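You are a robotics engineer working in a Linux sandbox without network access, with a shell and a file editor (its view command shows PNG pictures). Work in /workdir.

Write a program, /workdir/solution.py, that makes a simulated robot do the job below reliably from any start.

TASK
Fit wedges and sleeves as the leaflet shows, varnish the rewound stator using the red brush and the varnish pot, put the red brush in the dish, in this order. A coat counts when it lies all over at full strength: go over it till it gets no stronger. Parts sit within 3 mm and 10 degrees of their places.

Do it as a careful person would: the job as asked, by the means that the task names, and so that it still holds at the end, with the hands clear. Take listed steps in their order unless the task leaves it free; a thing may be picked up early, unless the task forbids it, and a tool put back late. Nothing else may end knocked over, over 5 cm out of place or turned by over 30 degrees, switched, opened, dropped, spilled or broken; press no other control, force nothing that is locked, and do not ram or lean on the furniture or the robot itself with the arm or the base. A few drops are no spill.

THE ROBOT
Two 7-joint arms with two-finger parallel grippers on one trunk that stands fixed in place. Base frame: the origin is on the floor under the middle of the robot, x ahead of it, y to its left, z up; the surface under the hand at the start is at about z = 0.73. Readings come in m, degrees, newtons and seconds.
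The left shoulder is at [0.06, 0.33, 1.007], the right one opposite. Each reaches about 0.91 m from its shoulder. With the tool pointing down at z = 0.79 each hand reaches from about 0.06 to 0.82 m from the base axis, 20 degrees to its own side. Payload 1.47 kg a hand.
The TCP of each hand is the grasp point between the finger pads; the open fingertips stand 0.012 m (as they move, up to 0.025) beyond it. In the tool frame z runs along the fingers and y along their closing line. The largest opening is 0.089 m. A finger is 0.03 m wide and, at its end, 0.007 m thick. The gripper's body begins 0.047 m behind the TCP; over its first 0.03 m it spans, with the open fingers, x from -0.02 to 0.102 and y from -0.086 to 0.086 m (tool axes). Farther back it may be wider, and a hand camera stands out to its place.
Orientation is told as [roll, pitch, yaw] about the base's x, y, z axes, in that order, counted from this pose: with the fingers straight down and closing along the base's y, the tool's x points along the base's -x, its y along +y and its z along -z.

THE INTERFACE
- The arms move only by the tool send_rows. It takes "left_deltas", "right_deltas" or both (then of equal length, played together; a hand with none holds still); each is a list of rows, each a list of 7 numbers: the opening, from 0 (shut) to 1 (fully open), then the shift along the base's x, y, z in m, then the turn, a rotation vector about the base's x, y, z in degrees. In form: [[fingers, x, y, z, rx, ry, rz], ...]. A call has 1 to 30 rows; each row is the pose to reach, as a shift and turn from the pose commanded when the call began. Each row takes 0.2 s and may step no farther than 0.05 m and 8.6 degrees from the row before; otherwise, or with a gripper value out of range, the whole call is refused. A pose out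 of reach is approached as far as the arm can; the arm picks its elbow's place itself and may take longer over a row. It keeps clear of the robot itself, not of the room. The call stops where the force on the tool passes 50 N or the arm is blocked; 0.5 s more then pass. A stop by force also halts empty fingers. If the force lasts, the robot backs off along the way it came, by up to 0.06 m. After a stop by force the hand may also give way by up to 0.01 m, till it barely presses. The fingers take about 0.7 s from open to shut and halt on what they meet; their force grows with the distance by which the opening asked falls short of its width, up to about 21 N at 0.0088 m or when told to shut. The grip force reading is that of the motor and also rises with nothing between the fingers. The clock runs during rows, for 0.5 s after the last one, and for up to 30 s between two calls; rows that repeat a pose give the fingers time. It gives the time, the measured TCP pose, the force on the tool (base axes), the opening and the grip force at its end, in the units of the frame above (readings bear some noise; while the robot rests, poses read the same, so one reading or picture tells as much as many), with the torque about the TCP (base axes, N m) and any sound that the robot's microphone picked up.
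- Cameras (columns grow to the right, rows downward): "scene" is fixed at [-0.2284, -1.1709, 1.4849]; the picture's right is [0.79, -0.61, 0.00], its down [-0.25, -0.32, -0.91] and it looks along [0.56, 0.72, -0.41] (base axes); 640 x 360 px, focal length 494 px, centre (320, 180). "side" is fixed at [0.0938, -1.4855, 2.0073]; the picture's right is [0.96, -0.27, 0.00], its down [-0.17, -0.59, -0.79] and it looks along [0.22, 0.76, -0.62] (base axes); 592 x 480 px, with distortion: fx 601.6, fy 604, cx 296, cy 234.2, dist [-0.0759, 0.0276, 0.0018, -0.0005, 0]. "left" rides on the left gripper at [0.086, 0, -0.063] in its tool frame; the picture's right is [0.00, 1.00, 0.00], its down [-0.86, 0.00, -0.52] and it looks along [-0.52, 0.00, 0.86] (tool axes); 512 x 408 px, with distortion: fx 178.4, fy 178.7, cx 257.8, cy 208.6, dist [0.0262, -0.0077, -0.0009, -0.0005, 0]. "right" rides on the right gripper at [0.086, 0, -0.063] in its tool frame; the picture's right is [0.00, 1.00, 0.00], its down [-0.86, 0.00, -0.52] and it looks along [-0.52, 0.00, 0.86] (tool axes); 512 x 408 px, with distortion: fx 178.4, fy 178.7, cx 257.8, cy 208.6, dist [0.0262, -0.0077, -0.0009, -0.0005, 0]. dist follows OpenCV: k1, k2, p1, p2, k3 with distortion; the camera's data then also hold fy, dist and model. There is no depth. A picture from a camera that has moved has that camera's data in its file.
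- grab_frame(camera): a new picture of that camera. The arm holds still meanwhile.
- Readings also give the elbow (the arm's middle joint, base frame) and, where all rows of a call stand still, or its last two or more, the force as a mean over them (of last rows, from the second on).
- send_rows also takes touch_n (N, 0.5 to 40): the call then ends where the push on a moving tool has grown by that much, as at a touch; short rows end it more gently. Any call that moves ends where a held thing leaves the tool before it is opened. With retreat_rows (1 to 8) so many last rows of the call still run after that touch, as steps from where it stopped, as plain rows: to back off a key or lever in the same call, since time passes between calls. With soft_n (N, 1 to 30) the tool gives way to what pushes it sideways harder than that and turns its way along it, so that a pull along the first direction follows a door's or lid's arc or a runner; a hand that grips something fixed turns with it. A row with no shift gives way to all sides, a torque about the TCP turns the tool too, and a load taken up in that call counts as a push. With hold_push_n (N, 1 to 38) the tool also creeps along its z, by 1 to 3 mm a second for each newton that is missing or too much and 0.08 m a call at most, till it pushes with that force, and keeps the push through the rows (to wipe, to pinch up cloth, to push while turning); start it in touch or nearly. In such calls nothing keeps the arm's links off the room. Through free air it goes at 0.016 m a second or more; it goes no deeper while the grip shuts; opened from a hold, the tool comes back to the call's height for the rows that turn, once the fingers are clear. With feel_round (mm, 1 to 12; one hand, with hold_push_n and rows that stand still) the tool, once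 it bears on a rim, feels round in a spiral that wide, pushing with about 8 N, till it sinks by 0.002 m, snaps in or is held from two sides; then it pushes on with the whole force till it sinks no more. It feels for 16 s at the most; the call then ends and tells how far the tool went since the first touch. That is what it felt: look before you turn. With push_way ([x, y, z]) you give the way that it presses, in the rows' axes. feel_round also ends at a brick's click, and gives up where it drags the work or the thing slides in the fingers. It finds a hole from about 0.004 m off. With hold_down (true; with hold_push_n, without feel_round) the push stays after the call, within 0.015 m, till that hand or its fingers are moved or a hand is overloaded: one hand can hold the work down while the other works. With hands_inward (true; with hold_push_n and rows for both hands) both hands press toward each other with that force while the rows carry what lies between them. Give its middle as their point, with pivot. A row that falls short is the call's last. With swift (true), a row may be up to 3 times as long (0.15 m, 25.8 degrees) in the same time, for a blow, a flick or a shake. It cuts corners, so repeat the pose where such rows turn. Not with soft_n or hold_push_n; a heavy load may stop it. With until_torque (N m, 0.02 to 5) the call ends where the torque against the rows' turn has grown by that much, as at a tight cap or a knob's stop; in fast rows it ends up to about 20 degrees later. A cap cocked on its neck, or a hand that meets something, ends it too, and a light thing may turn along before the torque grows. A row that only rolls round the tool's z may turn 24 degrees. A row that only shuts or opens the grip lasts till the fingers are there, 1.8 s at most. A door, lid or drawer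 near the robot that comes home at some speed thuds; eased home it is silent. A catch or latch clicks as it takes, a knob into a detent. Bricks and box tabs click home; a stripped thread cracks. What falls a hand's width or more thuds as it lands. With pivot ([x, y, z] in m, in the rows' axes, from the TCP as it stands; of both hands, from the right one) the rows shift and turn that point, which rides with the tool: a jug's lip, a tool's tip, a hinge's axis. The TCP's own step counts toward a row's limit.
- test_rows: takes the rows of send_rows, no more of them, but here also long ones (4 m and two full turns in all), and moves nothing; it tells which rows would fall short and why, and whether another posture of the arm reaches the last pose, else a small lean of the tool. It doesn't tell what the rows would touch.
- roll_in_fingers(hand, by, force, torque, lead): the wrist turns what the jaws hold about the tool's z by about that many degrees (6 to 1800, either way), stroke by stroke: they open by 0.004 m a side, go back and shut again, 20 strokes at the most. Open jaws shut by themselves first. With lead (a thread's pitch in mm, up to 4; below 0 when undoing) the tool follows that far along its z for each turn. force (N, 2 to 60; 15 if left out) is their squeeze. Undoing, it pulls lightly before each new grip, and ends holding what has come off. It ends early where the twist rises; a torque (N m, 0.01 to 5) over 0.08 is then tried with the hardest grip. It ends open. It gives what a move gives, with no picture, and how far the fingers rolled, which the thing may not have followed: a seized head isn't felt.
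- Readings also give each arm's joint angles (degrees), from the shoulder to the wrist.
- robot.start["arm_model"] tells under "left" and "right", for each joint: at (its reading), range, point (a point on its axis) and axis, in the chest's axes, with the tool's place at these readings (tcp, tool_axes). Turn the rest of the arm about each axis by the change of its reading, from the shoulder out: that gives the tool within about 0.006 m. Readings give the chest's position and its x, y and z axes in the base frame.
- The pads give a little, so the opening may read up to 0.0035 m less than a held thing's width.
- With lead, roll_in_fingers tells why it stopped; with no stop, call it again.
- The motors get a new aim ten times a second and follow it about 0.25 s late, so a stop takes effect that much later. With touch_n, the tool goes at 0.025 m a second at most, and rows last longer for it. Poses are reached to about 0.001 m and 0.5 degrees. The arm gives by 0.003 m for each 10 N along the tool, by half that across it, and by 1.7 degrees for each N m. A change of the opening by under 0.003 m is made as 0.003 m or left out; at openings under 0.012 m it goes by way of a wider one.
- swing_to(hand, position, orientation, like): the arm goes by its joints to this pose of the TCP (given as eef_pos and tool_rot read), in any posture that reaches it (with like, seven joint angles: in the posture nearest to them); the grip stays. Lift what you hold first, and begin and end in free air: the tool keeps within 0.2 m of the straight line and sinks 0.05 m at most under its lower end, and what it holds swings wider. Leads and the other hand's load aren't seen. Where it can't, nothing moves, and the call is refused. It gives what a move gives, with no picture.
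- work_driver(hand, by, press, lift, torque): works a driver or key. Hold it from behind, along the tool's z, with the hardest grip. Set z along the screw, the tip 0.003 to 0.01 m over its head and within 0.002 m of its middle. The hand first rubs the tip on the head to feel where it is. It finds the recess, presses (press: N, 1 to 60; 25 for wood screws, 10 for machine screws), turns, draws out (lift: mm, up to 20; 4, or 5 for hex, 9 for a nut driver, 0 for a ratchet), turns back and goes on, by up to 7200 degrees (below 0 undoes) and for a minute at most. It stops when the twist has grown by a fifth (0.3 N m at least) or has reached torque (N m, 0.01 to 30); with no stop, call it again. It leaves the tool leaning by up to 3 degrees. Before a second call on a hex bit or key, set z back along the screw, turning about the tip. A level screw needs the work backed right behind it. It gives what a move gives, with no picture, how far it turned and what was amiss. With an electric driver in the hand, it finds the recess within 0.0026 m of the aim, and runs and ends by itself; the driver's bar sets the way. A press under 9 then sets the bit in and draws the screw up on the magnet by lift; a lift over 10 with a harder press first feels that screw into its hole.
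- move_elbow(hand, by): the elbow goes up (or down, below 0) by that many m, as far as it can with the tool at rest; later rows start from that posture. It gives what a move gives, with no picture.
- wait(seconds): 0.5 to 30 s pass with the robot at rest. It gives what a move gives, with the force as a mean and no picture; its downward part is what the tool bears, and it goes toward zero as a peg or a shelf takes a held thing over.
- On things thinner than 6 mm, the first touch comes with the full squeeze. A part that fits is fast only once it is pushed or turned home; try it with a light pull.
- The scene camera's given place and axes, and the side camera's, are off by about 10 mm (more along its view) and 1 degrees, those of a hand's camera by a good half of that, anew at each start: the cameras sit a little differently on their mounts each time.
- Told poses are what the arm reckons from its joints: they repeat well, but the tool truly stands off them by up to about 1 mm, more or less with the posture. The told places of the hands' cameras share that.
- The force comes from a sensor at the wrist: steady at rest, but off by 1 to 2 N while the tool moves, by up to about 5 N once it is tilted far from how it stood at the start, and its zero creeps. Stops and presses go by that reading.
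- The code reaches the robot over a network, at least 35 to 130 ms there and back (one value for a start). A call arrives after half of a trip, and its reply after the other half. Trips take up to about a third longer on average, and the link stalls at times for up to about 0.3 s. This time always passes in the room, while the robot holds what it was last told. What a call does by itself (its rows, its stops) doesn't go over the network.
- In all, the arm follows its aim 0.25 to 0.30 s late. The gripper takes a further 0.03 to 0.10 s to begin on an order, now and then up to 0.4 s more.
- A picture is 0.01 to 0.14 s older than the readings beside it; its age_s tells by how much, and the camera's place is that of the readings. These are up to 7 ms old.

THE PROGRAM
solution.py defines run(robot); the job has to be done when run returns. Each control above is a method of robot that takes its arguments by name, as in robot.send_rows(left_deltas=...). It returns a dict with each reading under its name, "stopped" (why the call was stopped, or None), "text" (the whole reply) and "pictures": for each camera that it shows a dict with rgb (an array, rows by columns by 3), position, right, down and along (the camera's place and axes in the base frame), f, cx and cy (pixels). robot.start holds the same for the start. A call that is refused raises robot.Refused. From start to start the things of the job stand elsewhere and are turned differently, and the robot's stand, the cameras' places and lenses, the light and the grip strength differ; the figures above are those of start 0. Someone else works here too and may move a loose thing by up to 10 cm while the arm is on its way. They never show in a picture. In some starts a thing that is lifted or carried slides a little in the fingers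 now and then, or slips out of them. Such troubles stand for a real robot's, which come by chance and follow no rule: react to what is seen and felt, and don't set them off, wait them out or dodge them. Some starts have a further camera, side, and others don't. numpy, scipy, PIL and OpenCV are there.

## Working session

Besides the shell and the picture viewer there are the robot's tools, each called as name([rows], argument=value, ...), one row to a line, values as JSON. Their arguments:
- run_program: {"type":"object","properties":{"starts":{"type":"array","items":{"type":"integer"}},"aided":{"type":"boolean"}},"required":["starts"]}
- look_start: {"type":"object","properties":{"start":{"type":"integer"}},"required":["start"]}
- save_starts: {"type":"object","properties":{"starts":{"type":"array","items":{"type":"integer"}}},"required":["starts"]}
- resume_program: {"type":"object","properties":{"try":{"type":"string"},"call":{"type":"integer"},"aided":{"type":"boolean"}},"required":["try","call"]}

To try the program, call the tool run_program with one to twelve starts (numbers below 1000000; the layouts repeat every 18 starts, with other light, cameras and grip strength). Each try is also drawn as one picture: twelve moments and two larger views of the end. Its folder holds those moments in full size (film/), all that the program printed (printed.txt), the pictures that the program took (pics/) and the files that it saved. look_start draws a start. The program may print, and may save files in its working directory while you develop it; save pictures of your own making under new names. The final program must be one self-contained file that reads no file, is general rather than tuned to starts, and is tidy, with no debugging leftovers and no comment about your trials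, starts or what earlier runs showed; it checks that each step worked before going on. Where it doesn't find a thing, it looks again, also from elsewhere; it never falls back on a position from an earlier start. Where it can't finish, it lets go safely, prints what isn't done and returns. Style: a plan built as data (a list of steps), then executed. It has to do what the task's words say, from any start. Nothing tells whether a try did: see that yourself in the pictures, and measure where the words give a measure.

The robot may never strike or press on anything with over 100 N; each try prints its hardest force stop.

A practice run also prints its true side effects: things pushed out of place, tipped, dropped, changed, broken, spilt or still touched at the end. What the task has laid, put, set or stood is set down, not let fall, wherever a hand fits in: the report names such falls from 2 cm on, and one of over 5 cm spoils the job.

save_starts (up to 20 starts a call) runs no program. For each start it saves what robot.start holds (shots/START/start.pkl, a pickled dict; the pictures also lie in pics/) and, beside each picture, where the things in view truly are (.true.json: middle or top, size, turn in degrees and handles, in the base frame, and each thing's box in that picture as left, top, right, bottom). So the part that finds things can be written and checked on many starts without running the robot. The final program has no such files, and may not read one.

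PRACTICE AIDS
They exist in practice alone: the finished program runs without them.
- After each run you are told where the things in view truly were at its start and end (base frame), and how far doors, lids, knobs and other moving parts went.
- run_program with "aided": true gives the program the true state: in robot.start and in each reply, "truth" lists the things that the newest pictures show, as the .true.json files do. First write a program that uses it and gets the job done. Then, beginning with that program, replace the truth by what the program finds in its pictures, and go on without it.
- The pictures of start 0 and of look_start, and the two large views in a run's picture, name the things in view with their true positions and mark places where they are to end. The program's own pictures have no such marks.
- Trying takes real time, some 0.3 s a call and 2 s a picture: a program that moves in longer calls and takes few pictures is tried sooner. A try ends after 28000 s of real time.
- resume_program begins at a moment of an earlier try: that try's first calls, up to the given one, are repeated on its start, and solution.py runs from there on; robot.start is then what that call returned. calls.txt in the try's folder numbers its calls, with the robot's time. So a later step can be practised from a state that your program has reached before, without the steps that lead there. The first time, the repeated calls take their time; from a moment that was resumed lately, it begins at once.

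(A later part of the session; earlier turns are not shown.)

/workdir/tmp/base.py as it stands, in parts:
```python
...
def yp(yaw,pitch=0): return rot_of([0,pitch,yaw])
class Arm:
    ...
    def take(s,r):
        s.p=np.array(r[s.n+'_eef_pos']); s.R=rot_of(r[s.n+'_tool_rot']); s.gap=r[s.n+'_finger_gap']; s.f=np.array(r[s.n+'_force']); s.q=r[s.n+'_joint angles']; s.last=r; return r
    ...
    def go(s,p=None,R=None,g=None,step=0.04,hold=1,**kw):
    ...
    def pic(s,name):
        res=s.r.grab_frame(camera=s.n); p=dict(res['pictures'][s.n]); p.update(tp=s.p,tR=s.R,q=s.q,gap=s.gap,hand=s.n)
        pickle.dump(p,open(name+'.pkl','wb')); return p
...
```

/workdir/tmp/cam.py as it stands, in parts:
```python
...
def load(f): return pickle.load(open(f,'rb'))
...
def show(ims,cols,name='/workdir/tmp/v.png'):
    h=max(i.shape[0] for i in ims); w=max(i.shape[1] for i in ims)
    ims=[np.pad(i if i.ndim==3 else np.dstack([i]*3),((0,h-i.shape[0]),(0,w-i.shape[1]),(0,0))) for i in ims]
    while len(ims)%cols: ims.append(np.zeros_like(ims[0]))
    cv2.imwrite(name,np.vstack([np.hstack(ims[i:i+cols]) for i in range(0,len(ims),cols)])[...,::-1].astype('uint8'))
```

```bash
cd /workdir; cat > tmp/lay.py <<'E'
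import json,numpy as np,glob,pickle
def things(s):
    th={}
    for f in glob.glob(f'/workdir/shots/{s}/pics/000_*.true.json'):
        for t in json.load(open(f))['things']:
            th[(t['name'],tuple(t.get('centre',t.get('top'))))]=t
    return list(th.values())
def lay(s):
    th=things(s); g=lambda n:[t for t in th if t['name']==n]
    o={}
    st=g('rewound stator')[0]; a=np.radians(st['yaw']); o['st']=np.array(st['centre'][:2])-0.0093*np.array([-np.sin(a),np.cos(a)]); o['yaw']=st['yaw']
    o['w']=np.array([t['centre'] for t in g('slot wedge')]); o['s']=np.array([t['centre'] for t in g('yellow sleeve')+g('blue sleeve')])
    o['b']=g('red brush'); o['p']=g('varnish pot'); o['d']=g('dish')
    return o
if __name__=='__main__':
  for s in range(18):
    o=lay(s); w=o['w']; sl=o['s']
    f=lambda l:(l[0].get('centre',l[0].get('top'))[:2],l[0]['yaw']) if l else None
    print(s,'st',o['st'].round(3),o['yaw'],'w',len(w),w[:,:2].min(0) if len(w) else '',w[:,:2].max(0) if len(w) else '','sl',len(sl),sl[:,:2].min(0) if len(sl) else '',sl[:,1].max() if len(sl) else '','b',f(o['b']),'p',f(o['p']),'d',f(o['d']))
E
python tmp/lay.py; cat runs/012_start0/calls.txt | head -20; ls runs/012_start0
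```

```text
0 st [ 0.451 -0.016] -162.0 w 3 [0.538 0.195] [0.578 0.231] sl 4 [0.4   0.141] 0.249 b ([0.381, -0.341], 135.0) p ([0.621, -0.261], -121.0) d ([0.6, -0.409], -106.0)
1 st [ 0.545 -0.014] 148.0 w 9 [0.592 0.159] [0.678 0.231] sl 4 [0.5   0.141] 0.249 b ([0.62, -0.243], -168.0) p ([0.83, -0.222], 171.0) d None
2 st [0.657 0.15 ] 100.0 w 9 [0.642 0.309] [0.728 0.381] sl 4 [0.55  0.291] 0.399 b ([0.495, -0.122], 100.0) p ([0.83, -0.099], 83.0) d None
3 st [0.657 0.183] -179.0 w 9 [0.592 0.309] [0.678 0.381] sl 4 [0.5   0.291] 0.399 b ([0.536, -0.098], 71.0) p ([0.666, -0.105], 18.0) d None
4 st [0.447 0.097] -170.0 w 9 [0.542 0.259] [0.628 0.331] sl 4 [0.45  0.241] 0.349 b ([0.424, -0.267], 124.0) p ([0.646, -0.138], -59.0) d None
5 st [ 0.62  -0.033] 106.0 w 5 [0.588 0.109] [0.628 0.181] sl 4 [0.45  0.091] 0.199 b ([0.359, 0.047], -96.0) p ([0.413, -0.356], -16.0) d ([0.633, -0.392], -66.0)
6 st [0.556 0.007] 88.0 w 6 [0.592 0.159] [0.678 0.231] sl 4 [0.5   0.141] 0.249 b ([0.467, -0.247], 116.0) p ([0.609, -0.286], -139.0) d ([0.742, -0.282], 2.0)
7 st [0.516 0.077] -95.0 w 9 [0.542 0.259] [0.628 0.331] sl 4 [0.45  0.241] 0.349 b ([0.521, -0.087], -177.0) p ([0.716, -0.191], -44.0) d None
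8 st [0.541 0.014] -173.0 w 6 [0.642 0.209] [0.728 0.281] sl 4 [0.55  0.191] 0.299 b ([0.588, -0.297], -84.0) p ([0.783, -0.2], 165.0) d ([0.74, -0.353], -114.0)
9 st [ 0.634 -0.059] -16.0 w 8 [0.592 0.159] [0.678 0.231] sl 4 [0.5   0.141] 0.249 b ([0.441, -0.225], 58.0) p ([0.598, -0.255], -162.0) d ([0.65, -0.425], -90.0)
10 st [ 0.586 -0.065] 107.0 w 5 [0.538 0.109] [0.578 0.181] sl 4 [0.4   0.091] 0.199 b ([0.423, -0.272], -8.0) p ([0.587, -0.27], -166.0) d ([0.54, -0.412], -75.0)
11 st [0.723 0.017] -167.0 w 6 [0.642 0.159] [0.728 0.231] sl 4 [0.55  0.141] 0.249 b ([0.511, -0.349], 117.0) p ([0.638, -0.295], -66.0) d ([0.674, -0.43], -90.0)
12 st [ 0.466 -0.028] 94.0 w 6 [0.588 0.109] [0.628 0.181] sl 4 [0.45  0.091] 0.199 b ([0.508, -0.292], 64.0) p ([0.642, -0.346], 83.0) d ([0.619, -0.466], -93.0)
13 st [ 0.517 -0.005] -95.0 w 9 [0.492 0.209] [0.578 0.281] sl 4 [0.4   0.191] 0.299 b ([0.317, 0.061], -89.0) p ([0.63, -0.203], -72.0) d None
14 st [ 0.597 -0.064] 118.0 w 9 [0.492 0.109] [0.578 0.181] sl 4 [0.4   0.091] 0.199 b ([0.409, -0.333], -152.0) p ([0.584, -0.288], 106.0) d None
15 st [ 0.523 -0.022] -109.0 w 0   sl 4 [0.45  0.141] 0.249 b ([0.412, -0.265], 117.0) p ([0.703, -0.249], 115.0) d ([0.607, -0.402], -70.0)
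16 st [ 0.596 -0.1  ] -115.0 w 9 [0.542 0.109] [0.628 0.181] sl 4 [0.45  0.091] 0.199 b ([0.478, -0.283], 0.0) p ([0.713, -0.327], -171.0) d None
17 st [ 0.661 -0.013] -2.0 w 5 [0.638 0.159] [0.678 0.231] sl 4 [0.5   0.141] 0.249 b ([0.548, -0.274], -153.0) p ([0.707, -0.26], -170.0) d ([0.644, -0.427], -69.0)
1 3.0 s send_rows
2 5.2 s send_rows
3 8.4 s send_rows
4 9.4 s send_rows
5 9.5 s grab_frame
6 9.6 s grab_frame
7 13.0 s send_rows
8 14.0 s send_rows
9 14.1 s grab_frame
10 14.2 s grab_frame
11 16.6 s send_rows
12 19.2 s send_rows
13 20.6 s send_rows
14 21.6 s send_rows
15 21.7 s grab_frame
16 23.9 s send_rows
17 25.0 s send_rows
18 26.6 s send_rows
19 26.6 s grab_frame
20 28.7 s send_rows
calls.txt
film
film.png
g0.pkl
g1.pkl
gl0.pkl
gl1.pkl
pics
printed.txt
s0.pkl
s1.pkl
s2.pkl
s3.pkl
s4.pkl
s5.pkl
s6.pkl
solution.py
```

View /workdir/tmp/ov1.png

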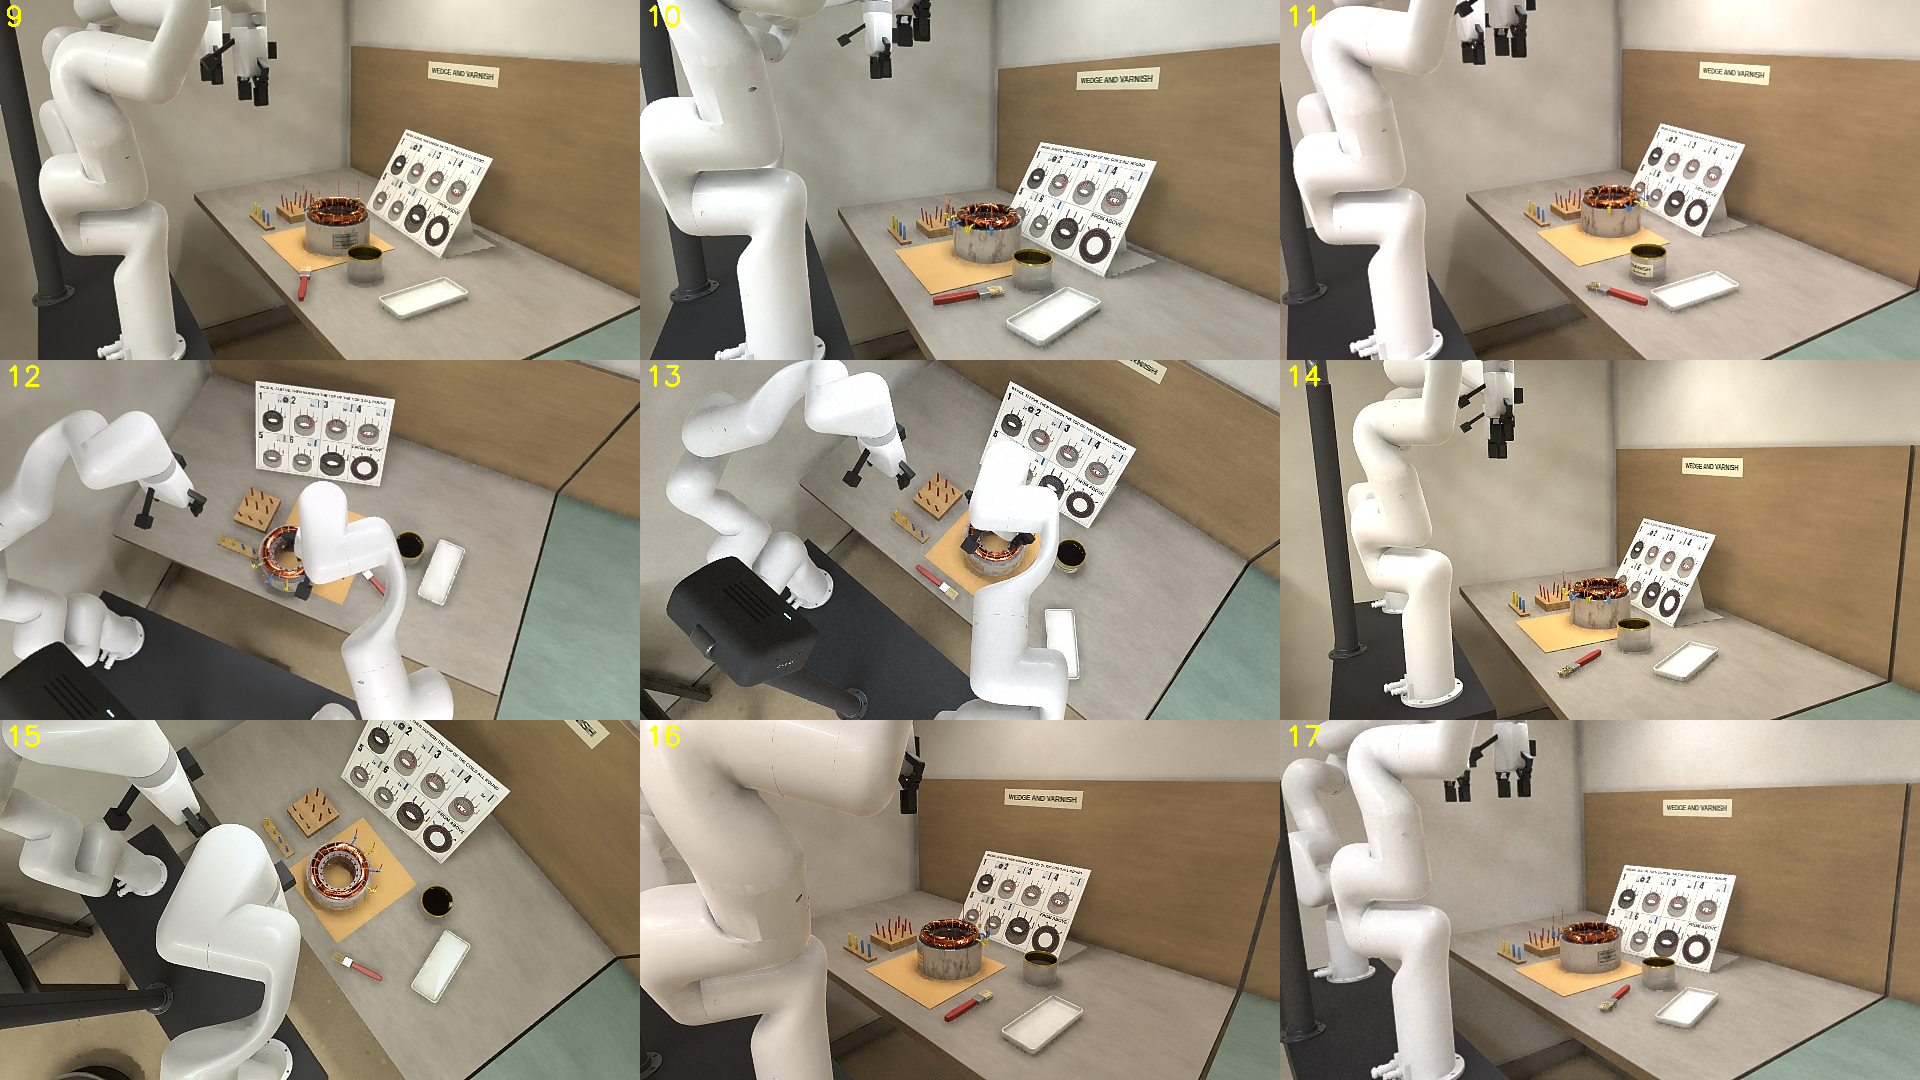

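```bash
cd /workdir; for r in 005 006 007 008; do echo "== $r"; sed -n '/^def run/,$p' runs/${r}_start0/solution.py; tail -25 runs/${r}_start0/printed.txt | cut -c1-220; done
```

```text
== 005
def run(robot):
    L=Arm(robot,'left'); Rr=Arm(robot,'right')
    Rr.go([0.3,-0.3,1.1])
    Rr.camat([0.30,-0.20,0.95],yp(50,-59)); Rr.camat([0.30,-0.20,0.84],yp(50,-59)); print(Rr.err); Rr.pic('s0')
    C=np.array([0.4515,-0.0165])
    # settle behaviour
    W=np.array([0.490,0.195])
    L.go([W[0]-0.007,W[1],0.95],yp(0),g=0.2)
    T=np.array([W[0]-0.007,W[1],0.85])
    L.go(T,yp(0)); print(L.err)
    for i in range(3):
        L.take(robot.wait(seconds=0.5)); print('wait',np.round((L.p-T)*1000,1))
    for i in range(4):
        L.go(T,yp(0)); print(L.err)
    L.pic('p0')
    L.go([T[0],T[1],0.811],yp(0),touch_n=4); print(L.err); L.pic('p1')
    L.go(g=0,hold=2); print(L.gap,L.f,L.last['left_grip_force']); L.pic('p2')
    L.go([T[0],T[1],0.86],yp(0),step=0.01); print(L.gap,L.f);  L.pic('p3'); tr(L.last)
    L.go([T[0],T[1],0.97],yp(0)); L.pic('p4');  tr(L.last)
    L.go([0.40,-0.09,0.97],yp(-10));  Rr.pic('s1')
    L.go([0.40,-0.09,0.97],yp(50));  Rr.pic('s2')
    L.go([0.40,-0.09,0.97],yp(140));  Rr.pic('s3'); L.pic('p5'); tr(L.last); print(L.p, L.last['left_tool_rot'])
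(array([0.6, 0.7, 0.1]), array([ 0.08, -0.06, -0.1 ]))
(array([-0.3, -0.7, -0.5]), array([-0.1,  0. ,  0. ]))
wait [-0.3 -0.7 -0.2]
wait [-0.3 -0.7 -0.2]
wait [-0.3 -0.7 -0.2]
(array([ 0.3,  0.1, -0.1]), array([-0.1,  0. ,  0. ]))
(array([ 0.2,  0.1, -0.1]), array([-0.1,  0. ,  0. ]))
(array([ 0.2,  0.1, -0.1]), array([-0.1,  0. ,  0. ]))
(array([-1.1, -0.4,  0.6]), array([ 0.3, -0.3,  0. ]))
(array([ 0.7,  0.1, -0.3]), array([-0.1,  0.1,  0. ]))
0.0059 [0.  0.3 0.4] 20.1
0.0059 [-0.2  0.4  0.1]
[([0.491, 0.196, 0.817], 0.0, 6)]
[([0.491, 0.195, 0.928], 0.0, 6)]
[([0.394, -0.084, 0.926], 140.0, 6)]
[ 0.3999 -0.0898  0.9702] [0.0, -0.2, 139.9]
== 006
def run(robot):
    L=Arm(robot,'left'); Rr=Arm(robot,'right'); L.g=0
    Rr.go([0.3,-0.3,1.1])
    C=np.array([0.4515,-0.0165]); a=157.84; u=np.array([np.cos(np.radians(a)),np.sin(np.radians(a))])
    tip=np.array([-0.0115,0,0.076]); R=yp(a,6)
    def at(z): return np.r_[C+0.0519*u,z]-R@tip
    L.go(at(0.88),R); L.go(at(0.823),R); L.go(at(0.823),R);L.go(at(0.823),R); print(L.err); L.pic('i0'); tr(L.last)
    for z in np.arange(0.821,0.775,-0.003):
        r=L.go(at(z),R,touch_n=6,hold=2); print(round(z,4),L.err,np.round((L.p+R@tip)[2],4),L.f,r['left_ft_torque'],r.get('sound'))
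        if r['stopped']: break
    L.pic('i1'); L.go(); tr(L.last)
    L.go(g=0.16,hold=4); L.pic('i2'); L.go(); tr(L.last);print(L.last['text'])
0.788 (array([0.4, 0.4, 1.3]), array([-0.2 , -0.24,  0.25])) 0.7922 [1.  0.  1.6] [-0.08, -0.03, 0.01] None
[([0.404, 0.003, 0.824], 158.0, 1)]
[([0.403, 0.003, 0.795], 158.0, 0)]
time_s: 60.5
left_eef_pos: [0.4076, 0.0018, 0.8695]
left_tool_rot: [0.1, 6.3, 158.0]
left_force: [1.4, -0.9, 1.7]
left_mean force: [1.4, -0.88, 1.69]
left_ft_torque: [-0.06, -0.05, -0.02]
left_finger_gap: 0.0136
left_grip_force: 0.1
left_joint angles: [65.3, 5.8, -21.4, 129.5, -0.2, 39.3, 22.3]
left_elbow: [0.11, 0.267, 1.2942]
right_eef_pos: [0.2995, -0.3, 1.0991]
right_tool_rot: [-0.3, -59.2, 50.1]
right_force: [0.6, -1.6, -0.9]
right_mean force: [0.52, -1.58, -0.85]
right_ft_torque: [0.13, -0.03, 0.19]
right_finger_gap: 0.0887
right_grip_force: 0.1
right_joint angles: [6.7, -43.2, -38.7, 143.6, -143.3, -61.5, -92.1]
right_elbow: [-0.1058, -0.382, 1.2489]
left joints allow a turn about the tool's z of: [200.0, -150.0]
chest position: [0.0002, -0.0001, 1.007]
chest axes: [[1.0, 0.0, 0.0], [0.0, 1.0, 0.0], [0.0, 0.0, 1.0]]
== 007
def run(robot):
    L=Arm(robot,'left'); Rr=Arm(robot,'right')
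    C=np.array([0.4515,-0.0165]); a=157.84; u=np.array([np.cos(np.radians(a)),np.sin(np.radians(a))])
    R=yp(a,0)
    def at(z,r=0.040): return np.r_[C+r*u,z]
    L.go(L.p+[0,0,0.02]); L.go(at(0.88,0.02),R,g=0,hold=3); L.pic('j0'); L.go(at(0.865),R)
    r=L.go(at(0.84),R,touch_n=3); print(L.p,L.f); L.pic('j1')
    z=L.p[2]
    for k in range(14):
        r=L.take(robot.send_rows(left_deltas=[[0,0,0,-0.001,0,0,0]]*3)); print(k,L.p,L.f,[l for l in r['text'].split('\n') if 'sound' in l or 'hear' in l]); 
        if L.f[2]>30: break
    L.go(at(0.88,0.02),R); L.pic('j2'); L.go(); tr(L.last)
    L.go(at(0.875,0.035),R); L.pic('j3')
stopped stopped in row 1 (left hand): the force on the tool changed by as much as was asked; the commanded pose now lies on the row's line, as far along as the tool got
[ 0.4144 -0.0022  0.8515] [-0.2  0.4  1.1]
0 [ 0.4144 -0.0022  0.8514] [-0.5  0.5  2.8] []
1 [ 0.4144 -0.0023  0.8513] [-1.1  1.2  4.9] []
2 [ 0.4145 -0.0022  0.8512] [-2.5  0.9  6.8] []
3 [ 0.4145 -0.0023  0.8511] [-2.6  2.6  8.9] []
4 [ 0.4146 -0.0023  0.8511] [-3.9  2.3 10.9] []
5 [ 0.4146 -0.0024  0.851 ] [-4.7  3.1 12.8] []
6 [ 0.4146 -0.0024  0.851 ] [-4.6  2.9 12.8] []
7 [ 0.4147 -0.0024  0.851 ] [-5.2  3.7 14.8] []
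8 [ 0.4146 -0.0024  0.851 ] [-4.4  3.1 15.9] []
9 [ 0.4147 -0.0025  0.8508] [-5.8  6.  18.7] []
10 [ 0.4147 -0.0024  0.8508] [-5.6  4.5 19.9] []
11 [ 0.4148 -0.0025  0.8507] [-6.2  5.  21.7] []
12 [ 0.4148 -0.0025  0.8507] [-7.   5.6 23.7] []
13 [ 0.4149 -0.0025  0.8506] [-7.8  6.5 25.7] []
[([0.403, 0.004, 0.795], 158.0, 1)]
== 008
def run(robot):
    L=Arm(robot,'left'); Rr=Arm(robot,'right'); L.g=0
    C=np.array([0.4515,-0.0165]); a=157.84; u=np.array([np.cos(np.radians(a)),np.sin(np.radians(a))]); v=np.array([-u[1],u[0]])
    L.go(L.p+[0,0,0.03])
    L.go(np.r_[C+0.04*u+0.03*v,0.875],yp(a)); L.pic('k0')
    L.go(np.r_[C+0.04*u+0.03*v,0.90],yp(a+20)); L.go(np.r_[C+0.03*u+0.03*v,0.875],yp(a+20,-10)); L.pic('k1')
    L.go(L.p+[0,0,0.03])
    L.go(np.r_[C+0.05*u+0.03*v,0.90],yp(a+90)); L.go(np.r_[C+0.04*u+0.04*v,0.875],yp(a+90)); L.pic('k2')
```

```bash
cd /workdir; cp tmp/base.py solution.py; cat >> solution.py <<'E'
def tr(r):
    return [(t['centre'],t['yaw'],t['tilt']) for t in r.get('truth',[]) if t['name']=='slot wedge' and t['centre'][2]>0.78]
def run(robot):
    L=Arm(robot,'left'); Rr=Arm(robot,'right'); L.g=0
    Rr.go([0.3,-0.3,1.1])
    C=np.array([0.4515,-0.0165]); a=157.84; u=np.array([np.cos(np.radians(a)),np.sin(np.radians(a))]); v=np.array([-u[1],u[0]])
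    tip=np.array([-0.0115,0,0.076]); R=yp(a,6)
    def at(z,dr=0,dt=0): return np.r_[C+(0.0519+dr/1000)*u+dt/1000*v,z]-R@tip
    def rel():
        q=L.p+L.R@tip; return np.round([((q[:2]-C)@u-0.0519)*1000,(q[:2]-C)@v*1000,(q[2]-0.8195)*1000],1)
    L.go(at(0.88),R); L.go(at(0.825),R)
    for dr,dt in [(0,0),(.7,0),(-.7,0),(1.4,0),(-1.4,0),(2.1,0),(-2.1,0),(2.8,0),(-2.8,0),(0,.7),(0,-.7),(0,1.4),(0,-1.4),(0,2.1),(0,-2.1),(0,3),(0,-3),(0,0)]:
        for _ in range(3): L.go(at(0.823,dr,dt),R)
        a0=rel(); f0=L.f
        r=L.take(robot.send_rows(left_deltas=[[0,0,0,-0.001*k,0,0,0] for k in range(1,11)],touch_n=2))
        a1=rel(); f=L.f-f0
        L.go(L.p+[0,0,0.823-0.8195-a1[2]/1000],step=0.003)
        L.pic('c'); L.go()
        print((dr,dt),a0,a1,'STOP' if r['stopped'] else 'in  ',np.round([f[:2]@u,f[:2]@v,f[2]],1),tr(L.last))
E
```

```text
(no output)
```

resume_program(try="005_start0", call=29, aided=true)

```text
start 0: the program ran to its end; ended at 179 s after 129 calls; force stops 0; side effects: rw wedge1 is still touched; picture: runs/013_start0/film.png
truly, at the start (base frame, m): slot wedge middle [0.538, 0.231, 0.768], turned 0.0 degrees; slot wedge middle [0.538, 0.195, 0.768], turned 0.0 degrees; slot wedge middle [0.578, 0.231, 0.768], turned 0.0 degrees; yellow sleeve middle [0.4, 0.249, 0.761], turned -90.0 degrees; blue sleeve middle [0.4, 0.177, 0.761], turned -90.0 degrees; yellow sleeve middle [0.4, 0.213, 0.761], turned -90.0 degrees; blue sleeve middle [0.4, 0.141, 0.761], turned -90.0 degrees; red brush middle [0.381, -0.341, 0.737], turned 135.0 degrees; rewound stator middle [0.454, -0.025, 0.812], turned -162.0 degrees; varnish pot middle [0.621, -0.261, 0.761], turned -121.0 degrees; dish top [0.6, -0.409, 0.734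], turned -106.0 degrees
truly, at the end (base frame, m): slot wedge middle [0.492, 0.231, 0.768], turned 0.0 degrees; slot wedge middle [0.404, 0.003, 0.854], turned 158.0 degrees; slot wedge middle [0.492, 0.159, 0.768], turned 0.0 degrees; slot wedge middle [0.538, 0.231, 0.768], turned 0.0 degrees; slot wedge middle [0.538, 0.195, 0.768], turned 0.0 degrees; slot wedge middle [0.538, 0.159, 0.768], turned 0.0 degrees; slot wedge middle [0.578, 0.231, 0.768], turned 0.0 degrees; slot wedge middle [0.578, 0.195, 0.768], turned 0.0 degrees; slot wedge middle [0.572, 0.159, 0.768], turned 0.0 degrees; yellow sleeve middle [0.4, 0.249, 0.761], turned -90.0 degrees; blue sleeve middle [0.4, 0.177, 0.761], turned -90.0 degrees; yellow sleeve middle [0.4, 0.213, 0.761], turned -90.0 degrees; blue sleeve middle [0.4, 0.141, 0.761], turned -90.0 degrees; red brush middle [0.381, -0.341, 0.737], turned 135.0 degrees; rewound stator middle [0.454, -0.025, 0.812], turned -162.0 degrees; varnish pot middle [0.621, -0.261, 0.761], turned -121.0 degrees
(0, 0) [1.  0.4 2.7] [ 0.3  0.4 -7.2] in   [-0.1 -0.2 -0.1] [([0.403, 0.003, 0.854], 158.0, 0)]
(0.7, 0) [0.5 0.2 3.4] [ 0.4  0.2 -7.3] in   [ 0.  -0.1  0.1] [([0.403, 0.004, 0.855], 158.0, 0)]
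(-0.7, 0) [-0.4 -1.   3.1] [-0.1 -0.7 -7. ] in   [ 0.2 -0.   0.2] [([0.404, 0.003, 0.855], 158.0, 0)]
(1.4, 0) [ 0.6 -0.7  3.7] [ 0.8 -0.6 -5.9] in   [-1.   0.3  0.2] [([0.403, 0.004, 0.854], 158.0, 0)]
(-1.4, 0) [-0.3  0.4  3.6] [-0.2  0.4 -0.8] STOP [ 0.1 -0.1  0.1] [([0.405, 0.003, 0.855], 158.0, 0)]
(2.1, 0) [2.1 0.4 3.7] [ 1.8  0.2 -3. ] STOP [-0.2 -0.1  0.1] [([0.402, 0.004, 0.854], 158.0, 1)]
(-2.1, 0) [-2.6  0.7  3.2] [-2.3  0.3  0.3] STOP [0.  0.  0.3] [([0.406, 0.002, 0.854], 157.0, 1)]
(2.8, 0) [ 2.5 -0.4  2.8] [ 2.5 -0.5 -6.8] in   [-0.6  0.2 -0.1] [([0.402, 0.005, 0.855], 158.0, 2)]
(-2.8, 0) [-2.9  0.3  3.4] [-2.5 -0.7  0.2] STOP [-0.3  0.1  0.7] [([0.407, 0.003, 0.854], 158.0, 2)]
(0, 0.7) [-0.4  1.1  3.6] [ 0.9  0.9 -1. ] STOP [0.1 0.2 0. ] [([0.403, 0.003, 0.855], 158.0, 1)]
(0, -0.7) [-0.1  0.1  4. ] [ 0.1 -0.3 -1. ] STOP [-0.1  0.2  0.1] [([0.404, 0.004, 0.854], 158.0, 1)]
(0, 1.4) [-0.   0.9  3. ] [-0.   1.3 -0.9] STOP [ 0.1 -0.2  0. ] [([0.404, 0.002, 0.855], 158.0, 1)]
(0, -1.4) [-0.1 -1.4  3.7] [ 0.2 -0.8 -2.6] STOP [-0.1 -0.1  0.2] [([0.404, 0.004, 0.855], 158.0, 0)]
(0, 2.1) [-0.   2.6  2.8] [-0.   2.9  0.2] STOP [-0.3 -0.1  0.2] [([0.403, 0.001, 0.854], 158.0, 0)]
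(0, -2.1) [-0.1 -2.1  3.1] [ 0.1 -1.2 -3. ] STOP [0.1 0.6 0. ] [([0.404, 0.005, 0.855], 158.0, 1)]
(0, 3) [-0.9  3.5  3.9] [0.  3.2 0.4] STOP [-0.2  0.4  0.4] [([0.403, 0.0, 0.854], 158.0, 1)]
(0, -3) [ 0.1 -2.9  4.2] [ 0.1 -2.3 -2.3] STOP [0.3 0.4 0.5] [([0.404, 0.005, 0.854], 158.0, 1)]
(0, 0) [0.2 0.6 4. ] [-0.2 -0.  -6. ] in   [ 0.  -0.1 -0.2] [([0.404, 0.003, 0.854], 158.0, 0)]
```

```bash
cd /workdir; python - <<'E'
s=open('solution.py').read()
s=s.replace("for dr,dt in [(0,0),(.7,0),(-.7,0),(1.4,0),(-1.4,0),(2.1,0),(-2.1,0),(2.8,0),(-2.8,0),(0,.7),(0,-.7),(0,1.4),(0,-1.4),(0,2.1),(0,-2.1),(0,3),(0,-3),(0,0)]:","for dr,dt in [(0,0),(0,1),(0,-1),(0,1.5),(0,-1.5),(0,2),(0,-2),(0,2.5),(0,-2.5),(0,3),(0,-3),(1,0),(-1,0),(1.5,0),(-1.5,0),(2,0),(-2,0),(2.5,0),(-2.5,0),(3,0),(-3,0),(0,0)]:")
s=s.replace("range(1,11)],touch_n=2","range(1,15)],touch_n=8")
s=s.replace("L.go(L.p+[0,0,0.823-0.8195-a1[2]/1000],step=0.003)","L.take(robot.send_rows(left_deltas=[[0,0,0,(0.824-0.8195-a1[2]/1000)*k/4,0,0,0] for k in range(1,5)]))")
open('solution.py','w').write(s)
E
```

```text
(no output)
```

resume_program(try="005_start0", call=29, aided=true)

```text
start 0: the program ran to its end; ended at 226 s after 157 calls; force stops 0; side effects: rw wedge1 is still touched; picture: runs/014_start0/film.png
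truly, at the start (base frame, m): slot wedge middle [0.538, 0.231, 0.768], turned 0.0 degrees; slot wedge middle [0.538, 0.195, 0.768], turned 0.0 degrees; slot wedge middle [0.578, 0.231, 0.768], turned 0.0 degrees; yellow sleeve middle [0.4, 0.249, 0.761], turned -90.0 degrees; blue sleeve middle [0.4, 0.177, 0.761], turned -90.0 degrees; yellow sleeve middle [0.4, 0.213, 0.761], turned -90.0 degrees; blue sleeve middle [0.4, 0.141, 0.761], turned -90.0 degrees; red brush middle [0.381, -0.341, 0.737], turned 135.0 degrees; rewound stator middle [0.454, -0.025, 0.812], turned -162.0 degrees; varnish pot middle [0.621, -0.261, 0.761], turned -121.0 degrees; dish top [0.6, -0.409, 0.734], turned -106.0 degrees
truly, at the end (base frame, m): slot wedge middle [0.492, 0.231, 0.768], turned 0.0 degrees; slot wedge middle [0.402, 0.004, 0.854], turned 159.0 degrees; slot wedge middle [0.492, 0.159, 0.768], turned 0.0 degrees; slot wedge middle [0.538, 0.231, 0.768], turned 0.0 degrees; slot wedge middle [0.538, 0.195, 0.768], turned 0.0 degrees; slot wedge middle [0.538, 0.159, 0.768], turned 0.0 degrees; slot wedge middle [0.578, 0.231, 0.768], turned 0.0 degrees; slot wedge middle [0.578, 0.195, 0.768], turned 0.0 degrees; slot wedge middle [0.572, 0.159, 0.768], turned 0.0 degrees; yellow sleeve middle [0.4, 0.249, 0.761], turned -90.0 degrees; blue sleeve middle [0.4, 0.177, 0.761], turned -90.0 degrees; yellow sleeve middle [0.4, 0.213, 0.761], turned -90.0 degrees; blue sleeve middle [0.4, 0.141, 0.761], turned -90.0 degrees; red brush middle [0.381, -0.341, 0.737], turned 135.0 degrees; rewound stator middle [0.454, -0.025, 0.812], turned -162.0 degrees; varnish pot middle [0.621, -0.261, 0.761], turned -121.0 degrees
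(0, 0) [0.2 0.4 3.6] [  0.5   0.2 -10.3] in   [-0.1 -0.   0.1] [([0.403, 0.003, 0.853], 157.0, 0)]
(0, 1) [-0.2  0.7  3.1] [  0.3   0.5 -10.8] in   [ 0.3 -0.1  0. ] [([0.403, 0.002, 0.854], 158.0, 0)]
(0, -1) [ 0.9 -0.2  3.4] [  0.3  -0.7 -11. ] in   [-0.1  0.2  0.1] [([0.403, 0.004, 0.854], 158.0, 0)]
(0, 1.5) [0.4 1.2 3.2] [  0.1   0.4 -11.4] in   [0.1 0.1 0.1] [([0.403, 0.003, 0.854], 158.0, 0)]
(0, -1.5) [-0.1 -1.2  3.6] [  0.1  -1.3 -10.5] in   [-0.2  0.3 -0.2] [([0.404, 0.004, 0.854], 158.0, 1)]
(0, 2) [0.2 2.7 4.6] [-0.8  3.   2. ] STOP [0.1 0.1 0.2] [([0.402, 0.001, 0.853], 158.0, 2)]
(0, -2) [-0.1 -2.3  3.7] [ -0.3  -1.6 -10.7] in   [-0.1  0.3  0.4] [([0.404, 0.005, 0.854], 158.0, 2)]
(0, 2.5) [-0.   2.7  3.4] [0.3 3.4 1.8] STOP [0.  0.  0.3] [([0.401, 0.001, 0.854], 158.0, 2)]
(0, -2.5) [ 0.4 -1.9  4.2] [-0.  -1.3 -9.8] in   [-0.1  0.4 -0.2] [([0.404, 0.005, 0.854], 158.0, 1)]
(0, 3) [0.4 2.7 3.3] [-1.3  3.9  1.8] STOP [ 0.2 -0.   0.6] [([0.402, 0.0, 0.853], 157.0, 1)]
(0, -3) [ 0.5 -3.2  3.8] [-0.7 -2.7  1.7] STOP [0.2 0.1 0.3] [([0.404, 0.007, 0.853], 158.0, 3)]
(1, 0) [ 0.8 -0.   3.8] [ 0.7 -0.1  1.6] STOP [-0.3  0.1  0.6] [([0.401, 0.005, 0.854], 158.0, 4)]
(-1, 0) [-1.  -0.5  3.5] [ -1.4  -0.7 -10.5] in   [-0.5 -0.   0.1] [([0.404, 0.003, 0.854], 158.0, 2)]
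(1.5, 0) [1.5 0.3 3.4] [1.  0.4 1.5] STOP [ 0.2 -0.1  0.3] [([0.401, 0.005, 0.854], 158.0, 3)]
(-1.5, 0) [-1.6  0.7  3.4] [ -2.2  -0.1 -10. ] in   [-0.6  0.1  0.2] [([0.404, 0.003, 0.854], 158.0, 3)]
(2, 0) [1.7 0.3 4.4] [1.5 0.6 1.3] STOP [-0.1  0.1  0.6] [([0.4, 0.005, 0.854], 158.0, 3)]
(-2, 0) [-2.2  0.1  3.5] [-2.4 -0.2 -9.8] in   [-0.7  0.2  0.1] [([0.404, 0.003, 0.853], 158.0, 3)]
(2.5, 0) [2.6 0.8 3.7] [1.8 1.2 1.2] STOP [-0.4 -0.4  0.4] [([0.399, 0.005, 0.854], 158.0, 5)]
(-2.5, 0) [-3.1  1.1  3.4] [ -3.6   1.  -10.8] in   [-0.2 -0.2  0.5] [([0.404, 0.002, 0.855], 158.0, 5)]
(3, 0) [3.  0.4 2.8] [2.4 1.2 1.1] STOP [1.1 0.4 0.9] [([0.399, 0.005, 0.855], 158.0, 4)]
(-3, 0) [-3.4 -0.3  4. ] [ -3.4  -0.1 -10.2] in   [-0.1 -0.   0.2] [([0.405, 0.003, 0.855], 158.0, 4)]
(0, 0) [-0.6 -0.2  3.9] [-0.9 -0.1  1. ] STOP [-0.3 -0.1  0.4] [([0.402, 0.004, 0.854], 159.0, 6)]
```

```bash
cd /workdir/tmp
cat > m3.py <<'E'
from cam import *
fs=['../runs/005_start0/p2.pkl','../runs/005_start0/p4.pkl','../runs/005_start0/p5.pkl','../runs/014_start0/c.pkl','../runs/012_start0/s2.pkl','../runs/012_start0/s4.pkl']
ims=[cv2.resize(load(f)['rgb'][::-1,::-1][130:330,155:355],None,fx=3,fy=3,interpolation=cv2.INTER_CUBIC) for f in fs]
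show(ims,3)
E
python m3.py
```

```text
(no output)
```

View /workdir/tmp/v.png

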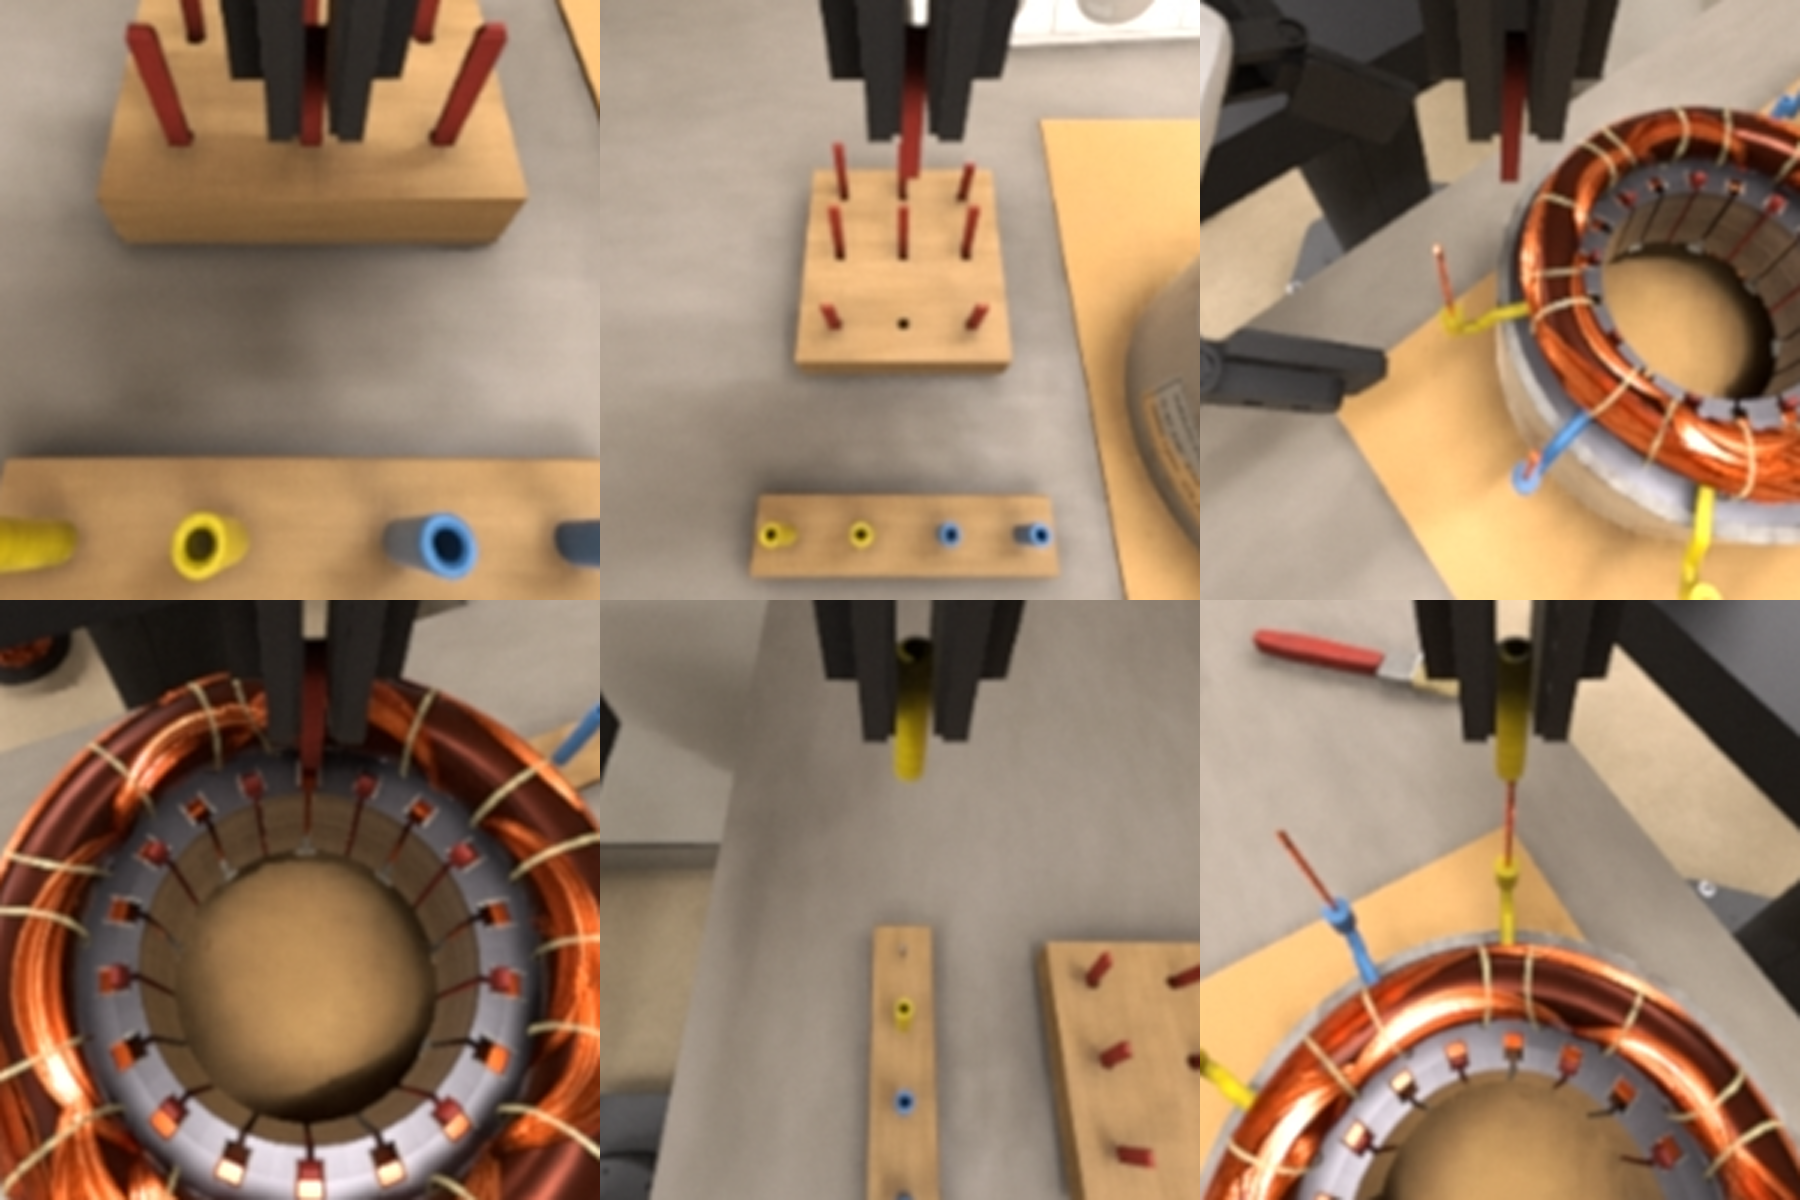

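```bash
cd /workdir; df -h . | tail -1; du -sh runs/*| tail -5; ls runs/014_start0/pics | head -5; cat runs/014_start0/pics/$(ls runs/014_start0/pics | head -1); python - <<'E'
import pickle,sys,numpy as np
sys.path.insert(0,'tmp')
from lay import *
for s in range(18):
    r=pickle.load(open(f'shots/{s}/start.pkl','rb')); th=things(s)
    print(s,r['left_eef_pos'],r['left_tool_rot'],r['right_eef_pos'],r['right_tool_rot'],r['chest position'],list(r['pictures']),sorted({(t['name'][:5],tuple(t['foot_top_z'])) for t in th if t['name'][:3] in('rew','slo')}))
E
```

```text
/dev/vda        252G  1.6G   80G   2% /
14M	runs/010_start0
9.0M	runs/011_start0
15M	runs/012_start0
9.7M	runs/013_start0
11M	runs/014_start0
037_left.json
037_left.png
048_left.json
048_left.png
056_left.json
{"position": [0.4669, -0.1457, 1.0339], "right": [-0.6427, -0.7661, 0.0], "down": [-0.6544, 0.549, 0.52], "along": [-0.3984, 0.3342, -0.8542], "f": 178.4, "cx": 257.8, "cy": 208.6, "fy": 178.7, "dist": [0.0262, -0.0077, -0.0009, -0.0005, 0], "model": "radial", "age_s": 0.019}0 [0.2906, 0.1345, 1.2708] [0.0, 0.0, 0.0] [0.3021, -0.1056, 1.2526] [0.0, 0.1, 0.3] [0.0002, -0.0001, 1.007] ['scene', 'right', 'left', 'side'] [('rewou', (0.733, 0.891)), ('slot ', (0.736, 0.8))]
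1 [0.358, 0.159, 1.2475] [0.0, 0.0, 0.0] [0.3513, -0.1731, 1.1885] [0.0, 0.0, 0.1] [0.0, -0.0002, 1.007] ['scene', 'right', 'left', 'side'] [('rewou', (0.733, 0.891)), ('slot ', (0.736, 0.8))]
2 [0.2967, 0.2562, 1.2441] [0.0, 0.0, 0.0] [0.319, -0.0285, 1.156] [0.0, 0.0, 0.0] [-0.0001, -0.0001, 1.0069] ['scene', 'right', 'left', 'side'] [('rewou', (0.733, 0.891)), ('slot ', (0.736, 0.8))]
3 [0.2946, 0.2585, 1.2338] [0.1, 0.0, 0.1] [0.3194, -0.0271, 1.1563] [0.1, 0.0, 0.0] [0.0001, -0.0, 1.0068] ['scene', 'right', 'left', 'side'] [('rewou', (0.733, 0.891)), ('slot ', (0.736, 0.8))]
4 [0.3401, 0.1947, 1.1943] [0.0, 0.0, 0.0] [0.3896, -0.042, 1.1862] [0.0, 0.0, 0.0] [0.0001, -0.0, 1.0071] ['scene', 'right', 'left', 'side'] [('rewou', (0.733, 0.891)), ('slot ', (0.736, 0.8))]
5 [0.3642, 0.144, 1.2588] [0.0, -0.1, 0.1] [0.3572, -0.1603, 1.2027] [0.0, 0.0, 0.1] [-0.0002, -0.0, 1.0069] ['scene', 'right', 'left', 'side'] [('rewou', (0.733, 0.891)), ('slot ', (0.736, 0.8))]
6 [0.2775, 0.1606, 1.2843] [0.0, 0.0, 0.1] [0.3036, -0.1021, 1.2593] [0.0, 0.1, 0.0] [-0.0, -0.0, 1.0071] ['scene', 'right', 'left', 'side'] [('rewou', (0.733, 0.891)), ('slot ', (0.736, 0.8))]
7 [0.2526, 0.1974, 1.2469] [0.0, 0.0, 0.0] [0.3768, -0.105, 1.2092] [0.0, 0.0, 0.1] [-0.0, -0.0, 1.0069] ['scene', 'right', 'left', 'side'] [('rewou', (0.733, 0.891)), ('slot ', (0.736, 0.8))]
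8 [0.3497, 0.1757, 1.2184] [0.0, 0.0, 0.0] [0.3768, -0.107, 1.2168] [0.0, 0.0, 0.0] [-0.0001, 0.0001, 1.007] ['scene', 'right', 'left', 'side'] [('rewou', (0.733, 0.891)), ('slot ', (0.736, 0.8))]
9 [0.36, 0.154, 1.2027] [0.0, 0.0, 0.1] [0.3578, -0.1594, 1.1899] [0.0, 0.0, 0.0] [0.0001, -0.0001, 1.007] ['scene', 'right', 'left', 'side'] [('rewou', (0.733, 0.891)), ('slot ', (0.736, 0.8))]
10 [0.3653, 0.1394, 1.2082] [0.1, -0.1, -0.2] [0.3475, -0.1806, 1.2642] [0.1, -0.2, 0.0] [0.0002, -0.0001, 1.007] ['scene', 'right', 'left', 'side'] [('rewou', (0.733, 0.891)), ('slot ', (0.736, 0.8))]
11 [0.3652, 0.1419, 1.2428] [0.0, 0.0, 0.0] [0.3496, -0.1765, 1.2729] [0.1, -0.1, 0.6] [-0.0001, -0.0001, 1.0071] ['scene', 'right', 'left', 'side'] [('rewou', (0.733, 0.891)), ('slot ', (0.736, 0.8))]
12 [0.3574, 0.162, 1.2205] [0.0, -0.2, 0.0] [0.3421, -0.1902, 1.2465] [-0.1, -0.1, 0.1] [-0.0001, 0.0, 1.0069] ['scene', 'right', 'left', 'side'] [('rewou', (0.733, 0.891)), ('slot ', (0.736, 0.8))]
13 [0.3415, 0.1929, 1.1992] [0.0, 0.0, 0.2] [0.3811, -0.0892, 1.2034] [0.0, 0.0, 0.1] [-0.0001, 0.0002, 1.0069] ['scene', 'right', 'left', 'side'] [('rewou', (0.733, 0.891)), ('slot ', (0.736, 0.8))]
14 [0.3583, 0.1586, 1.2379] [0.0, 0.0, 0.0] [0.2954, -0.1253, 1.2845] [0.0, 0.0, -0.1] [0.0001, -0.0, 1.0069] ['scene', 'right', 'left', 'side'] [('rewou', (0.733, 0.891)), ('slot ', (0.736, 0.8))]
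15 [0.2921, 0.133, 1.2753] [-0.1, -0.1, 0.0] [0.3064, -0.0936, 1.2718] [0.0, 0.0, 0.0] [-0.0001, 0.0003, 1.0071] ['scene', 'right', 'left', 'side'] [('rewou', (0.733, 0.891))]
16 [0.3826, 0.0835, 1.2002] [-0.1, 0.0, 0.0] [0.3235, -0.2192, 1.1972] [0.4, 0.3, 0.3] [0.0, -0.0, 1.007] ['scene', 'right', 'left', 'side'] [('rewou', (0.733, 0.891)), ('slot ', (0.736, 0.8))]
17 [0.3515, 0.1716, 1.2353] [0.1, 0.0, 0.0] [0.3728, -0.119, 1.2446] [0.0, 0.0, 0.1] [-0.0001, -0.0, 1.007] ['scene', 'right', 'left', 'side'] [('rewou', (0.733, 0.891)), ('slot ', (0.736, 0.8))]
```

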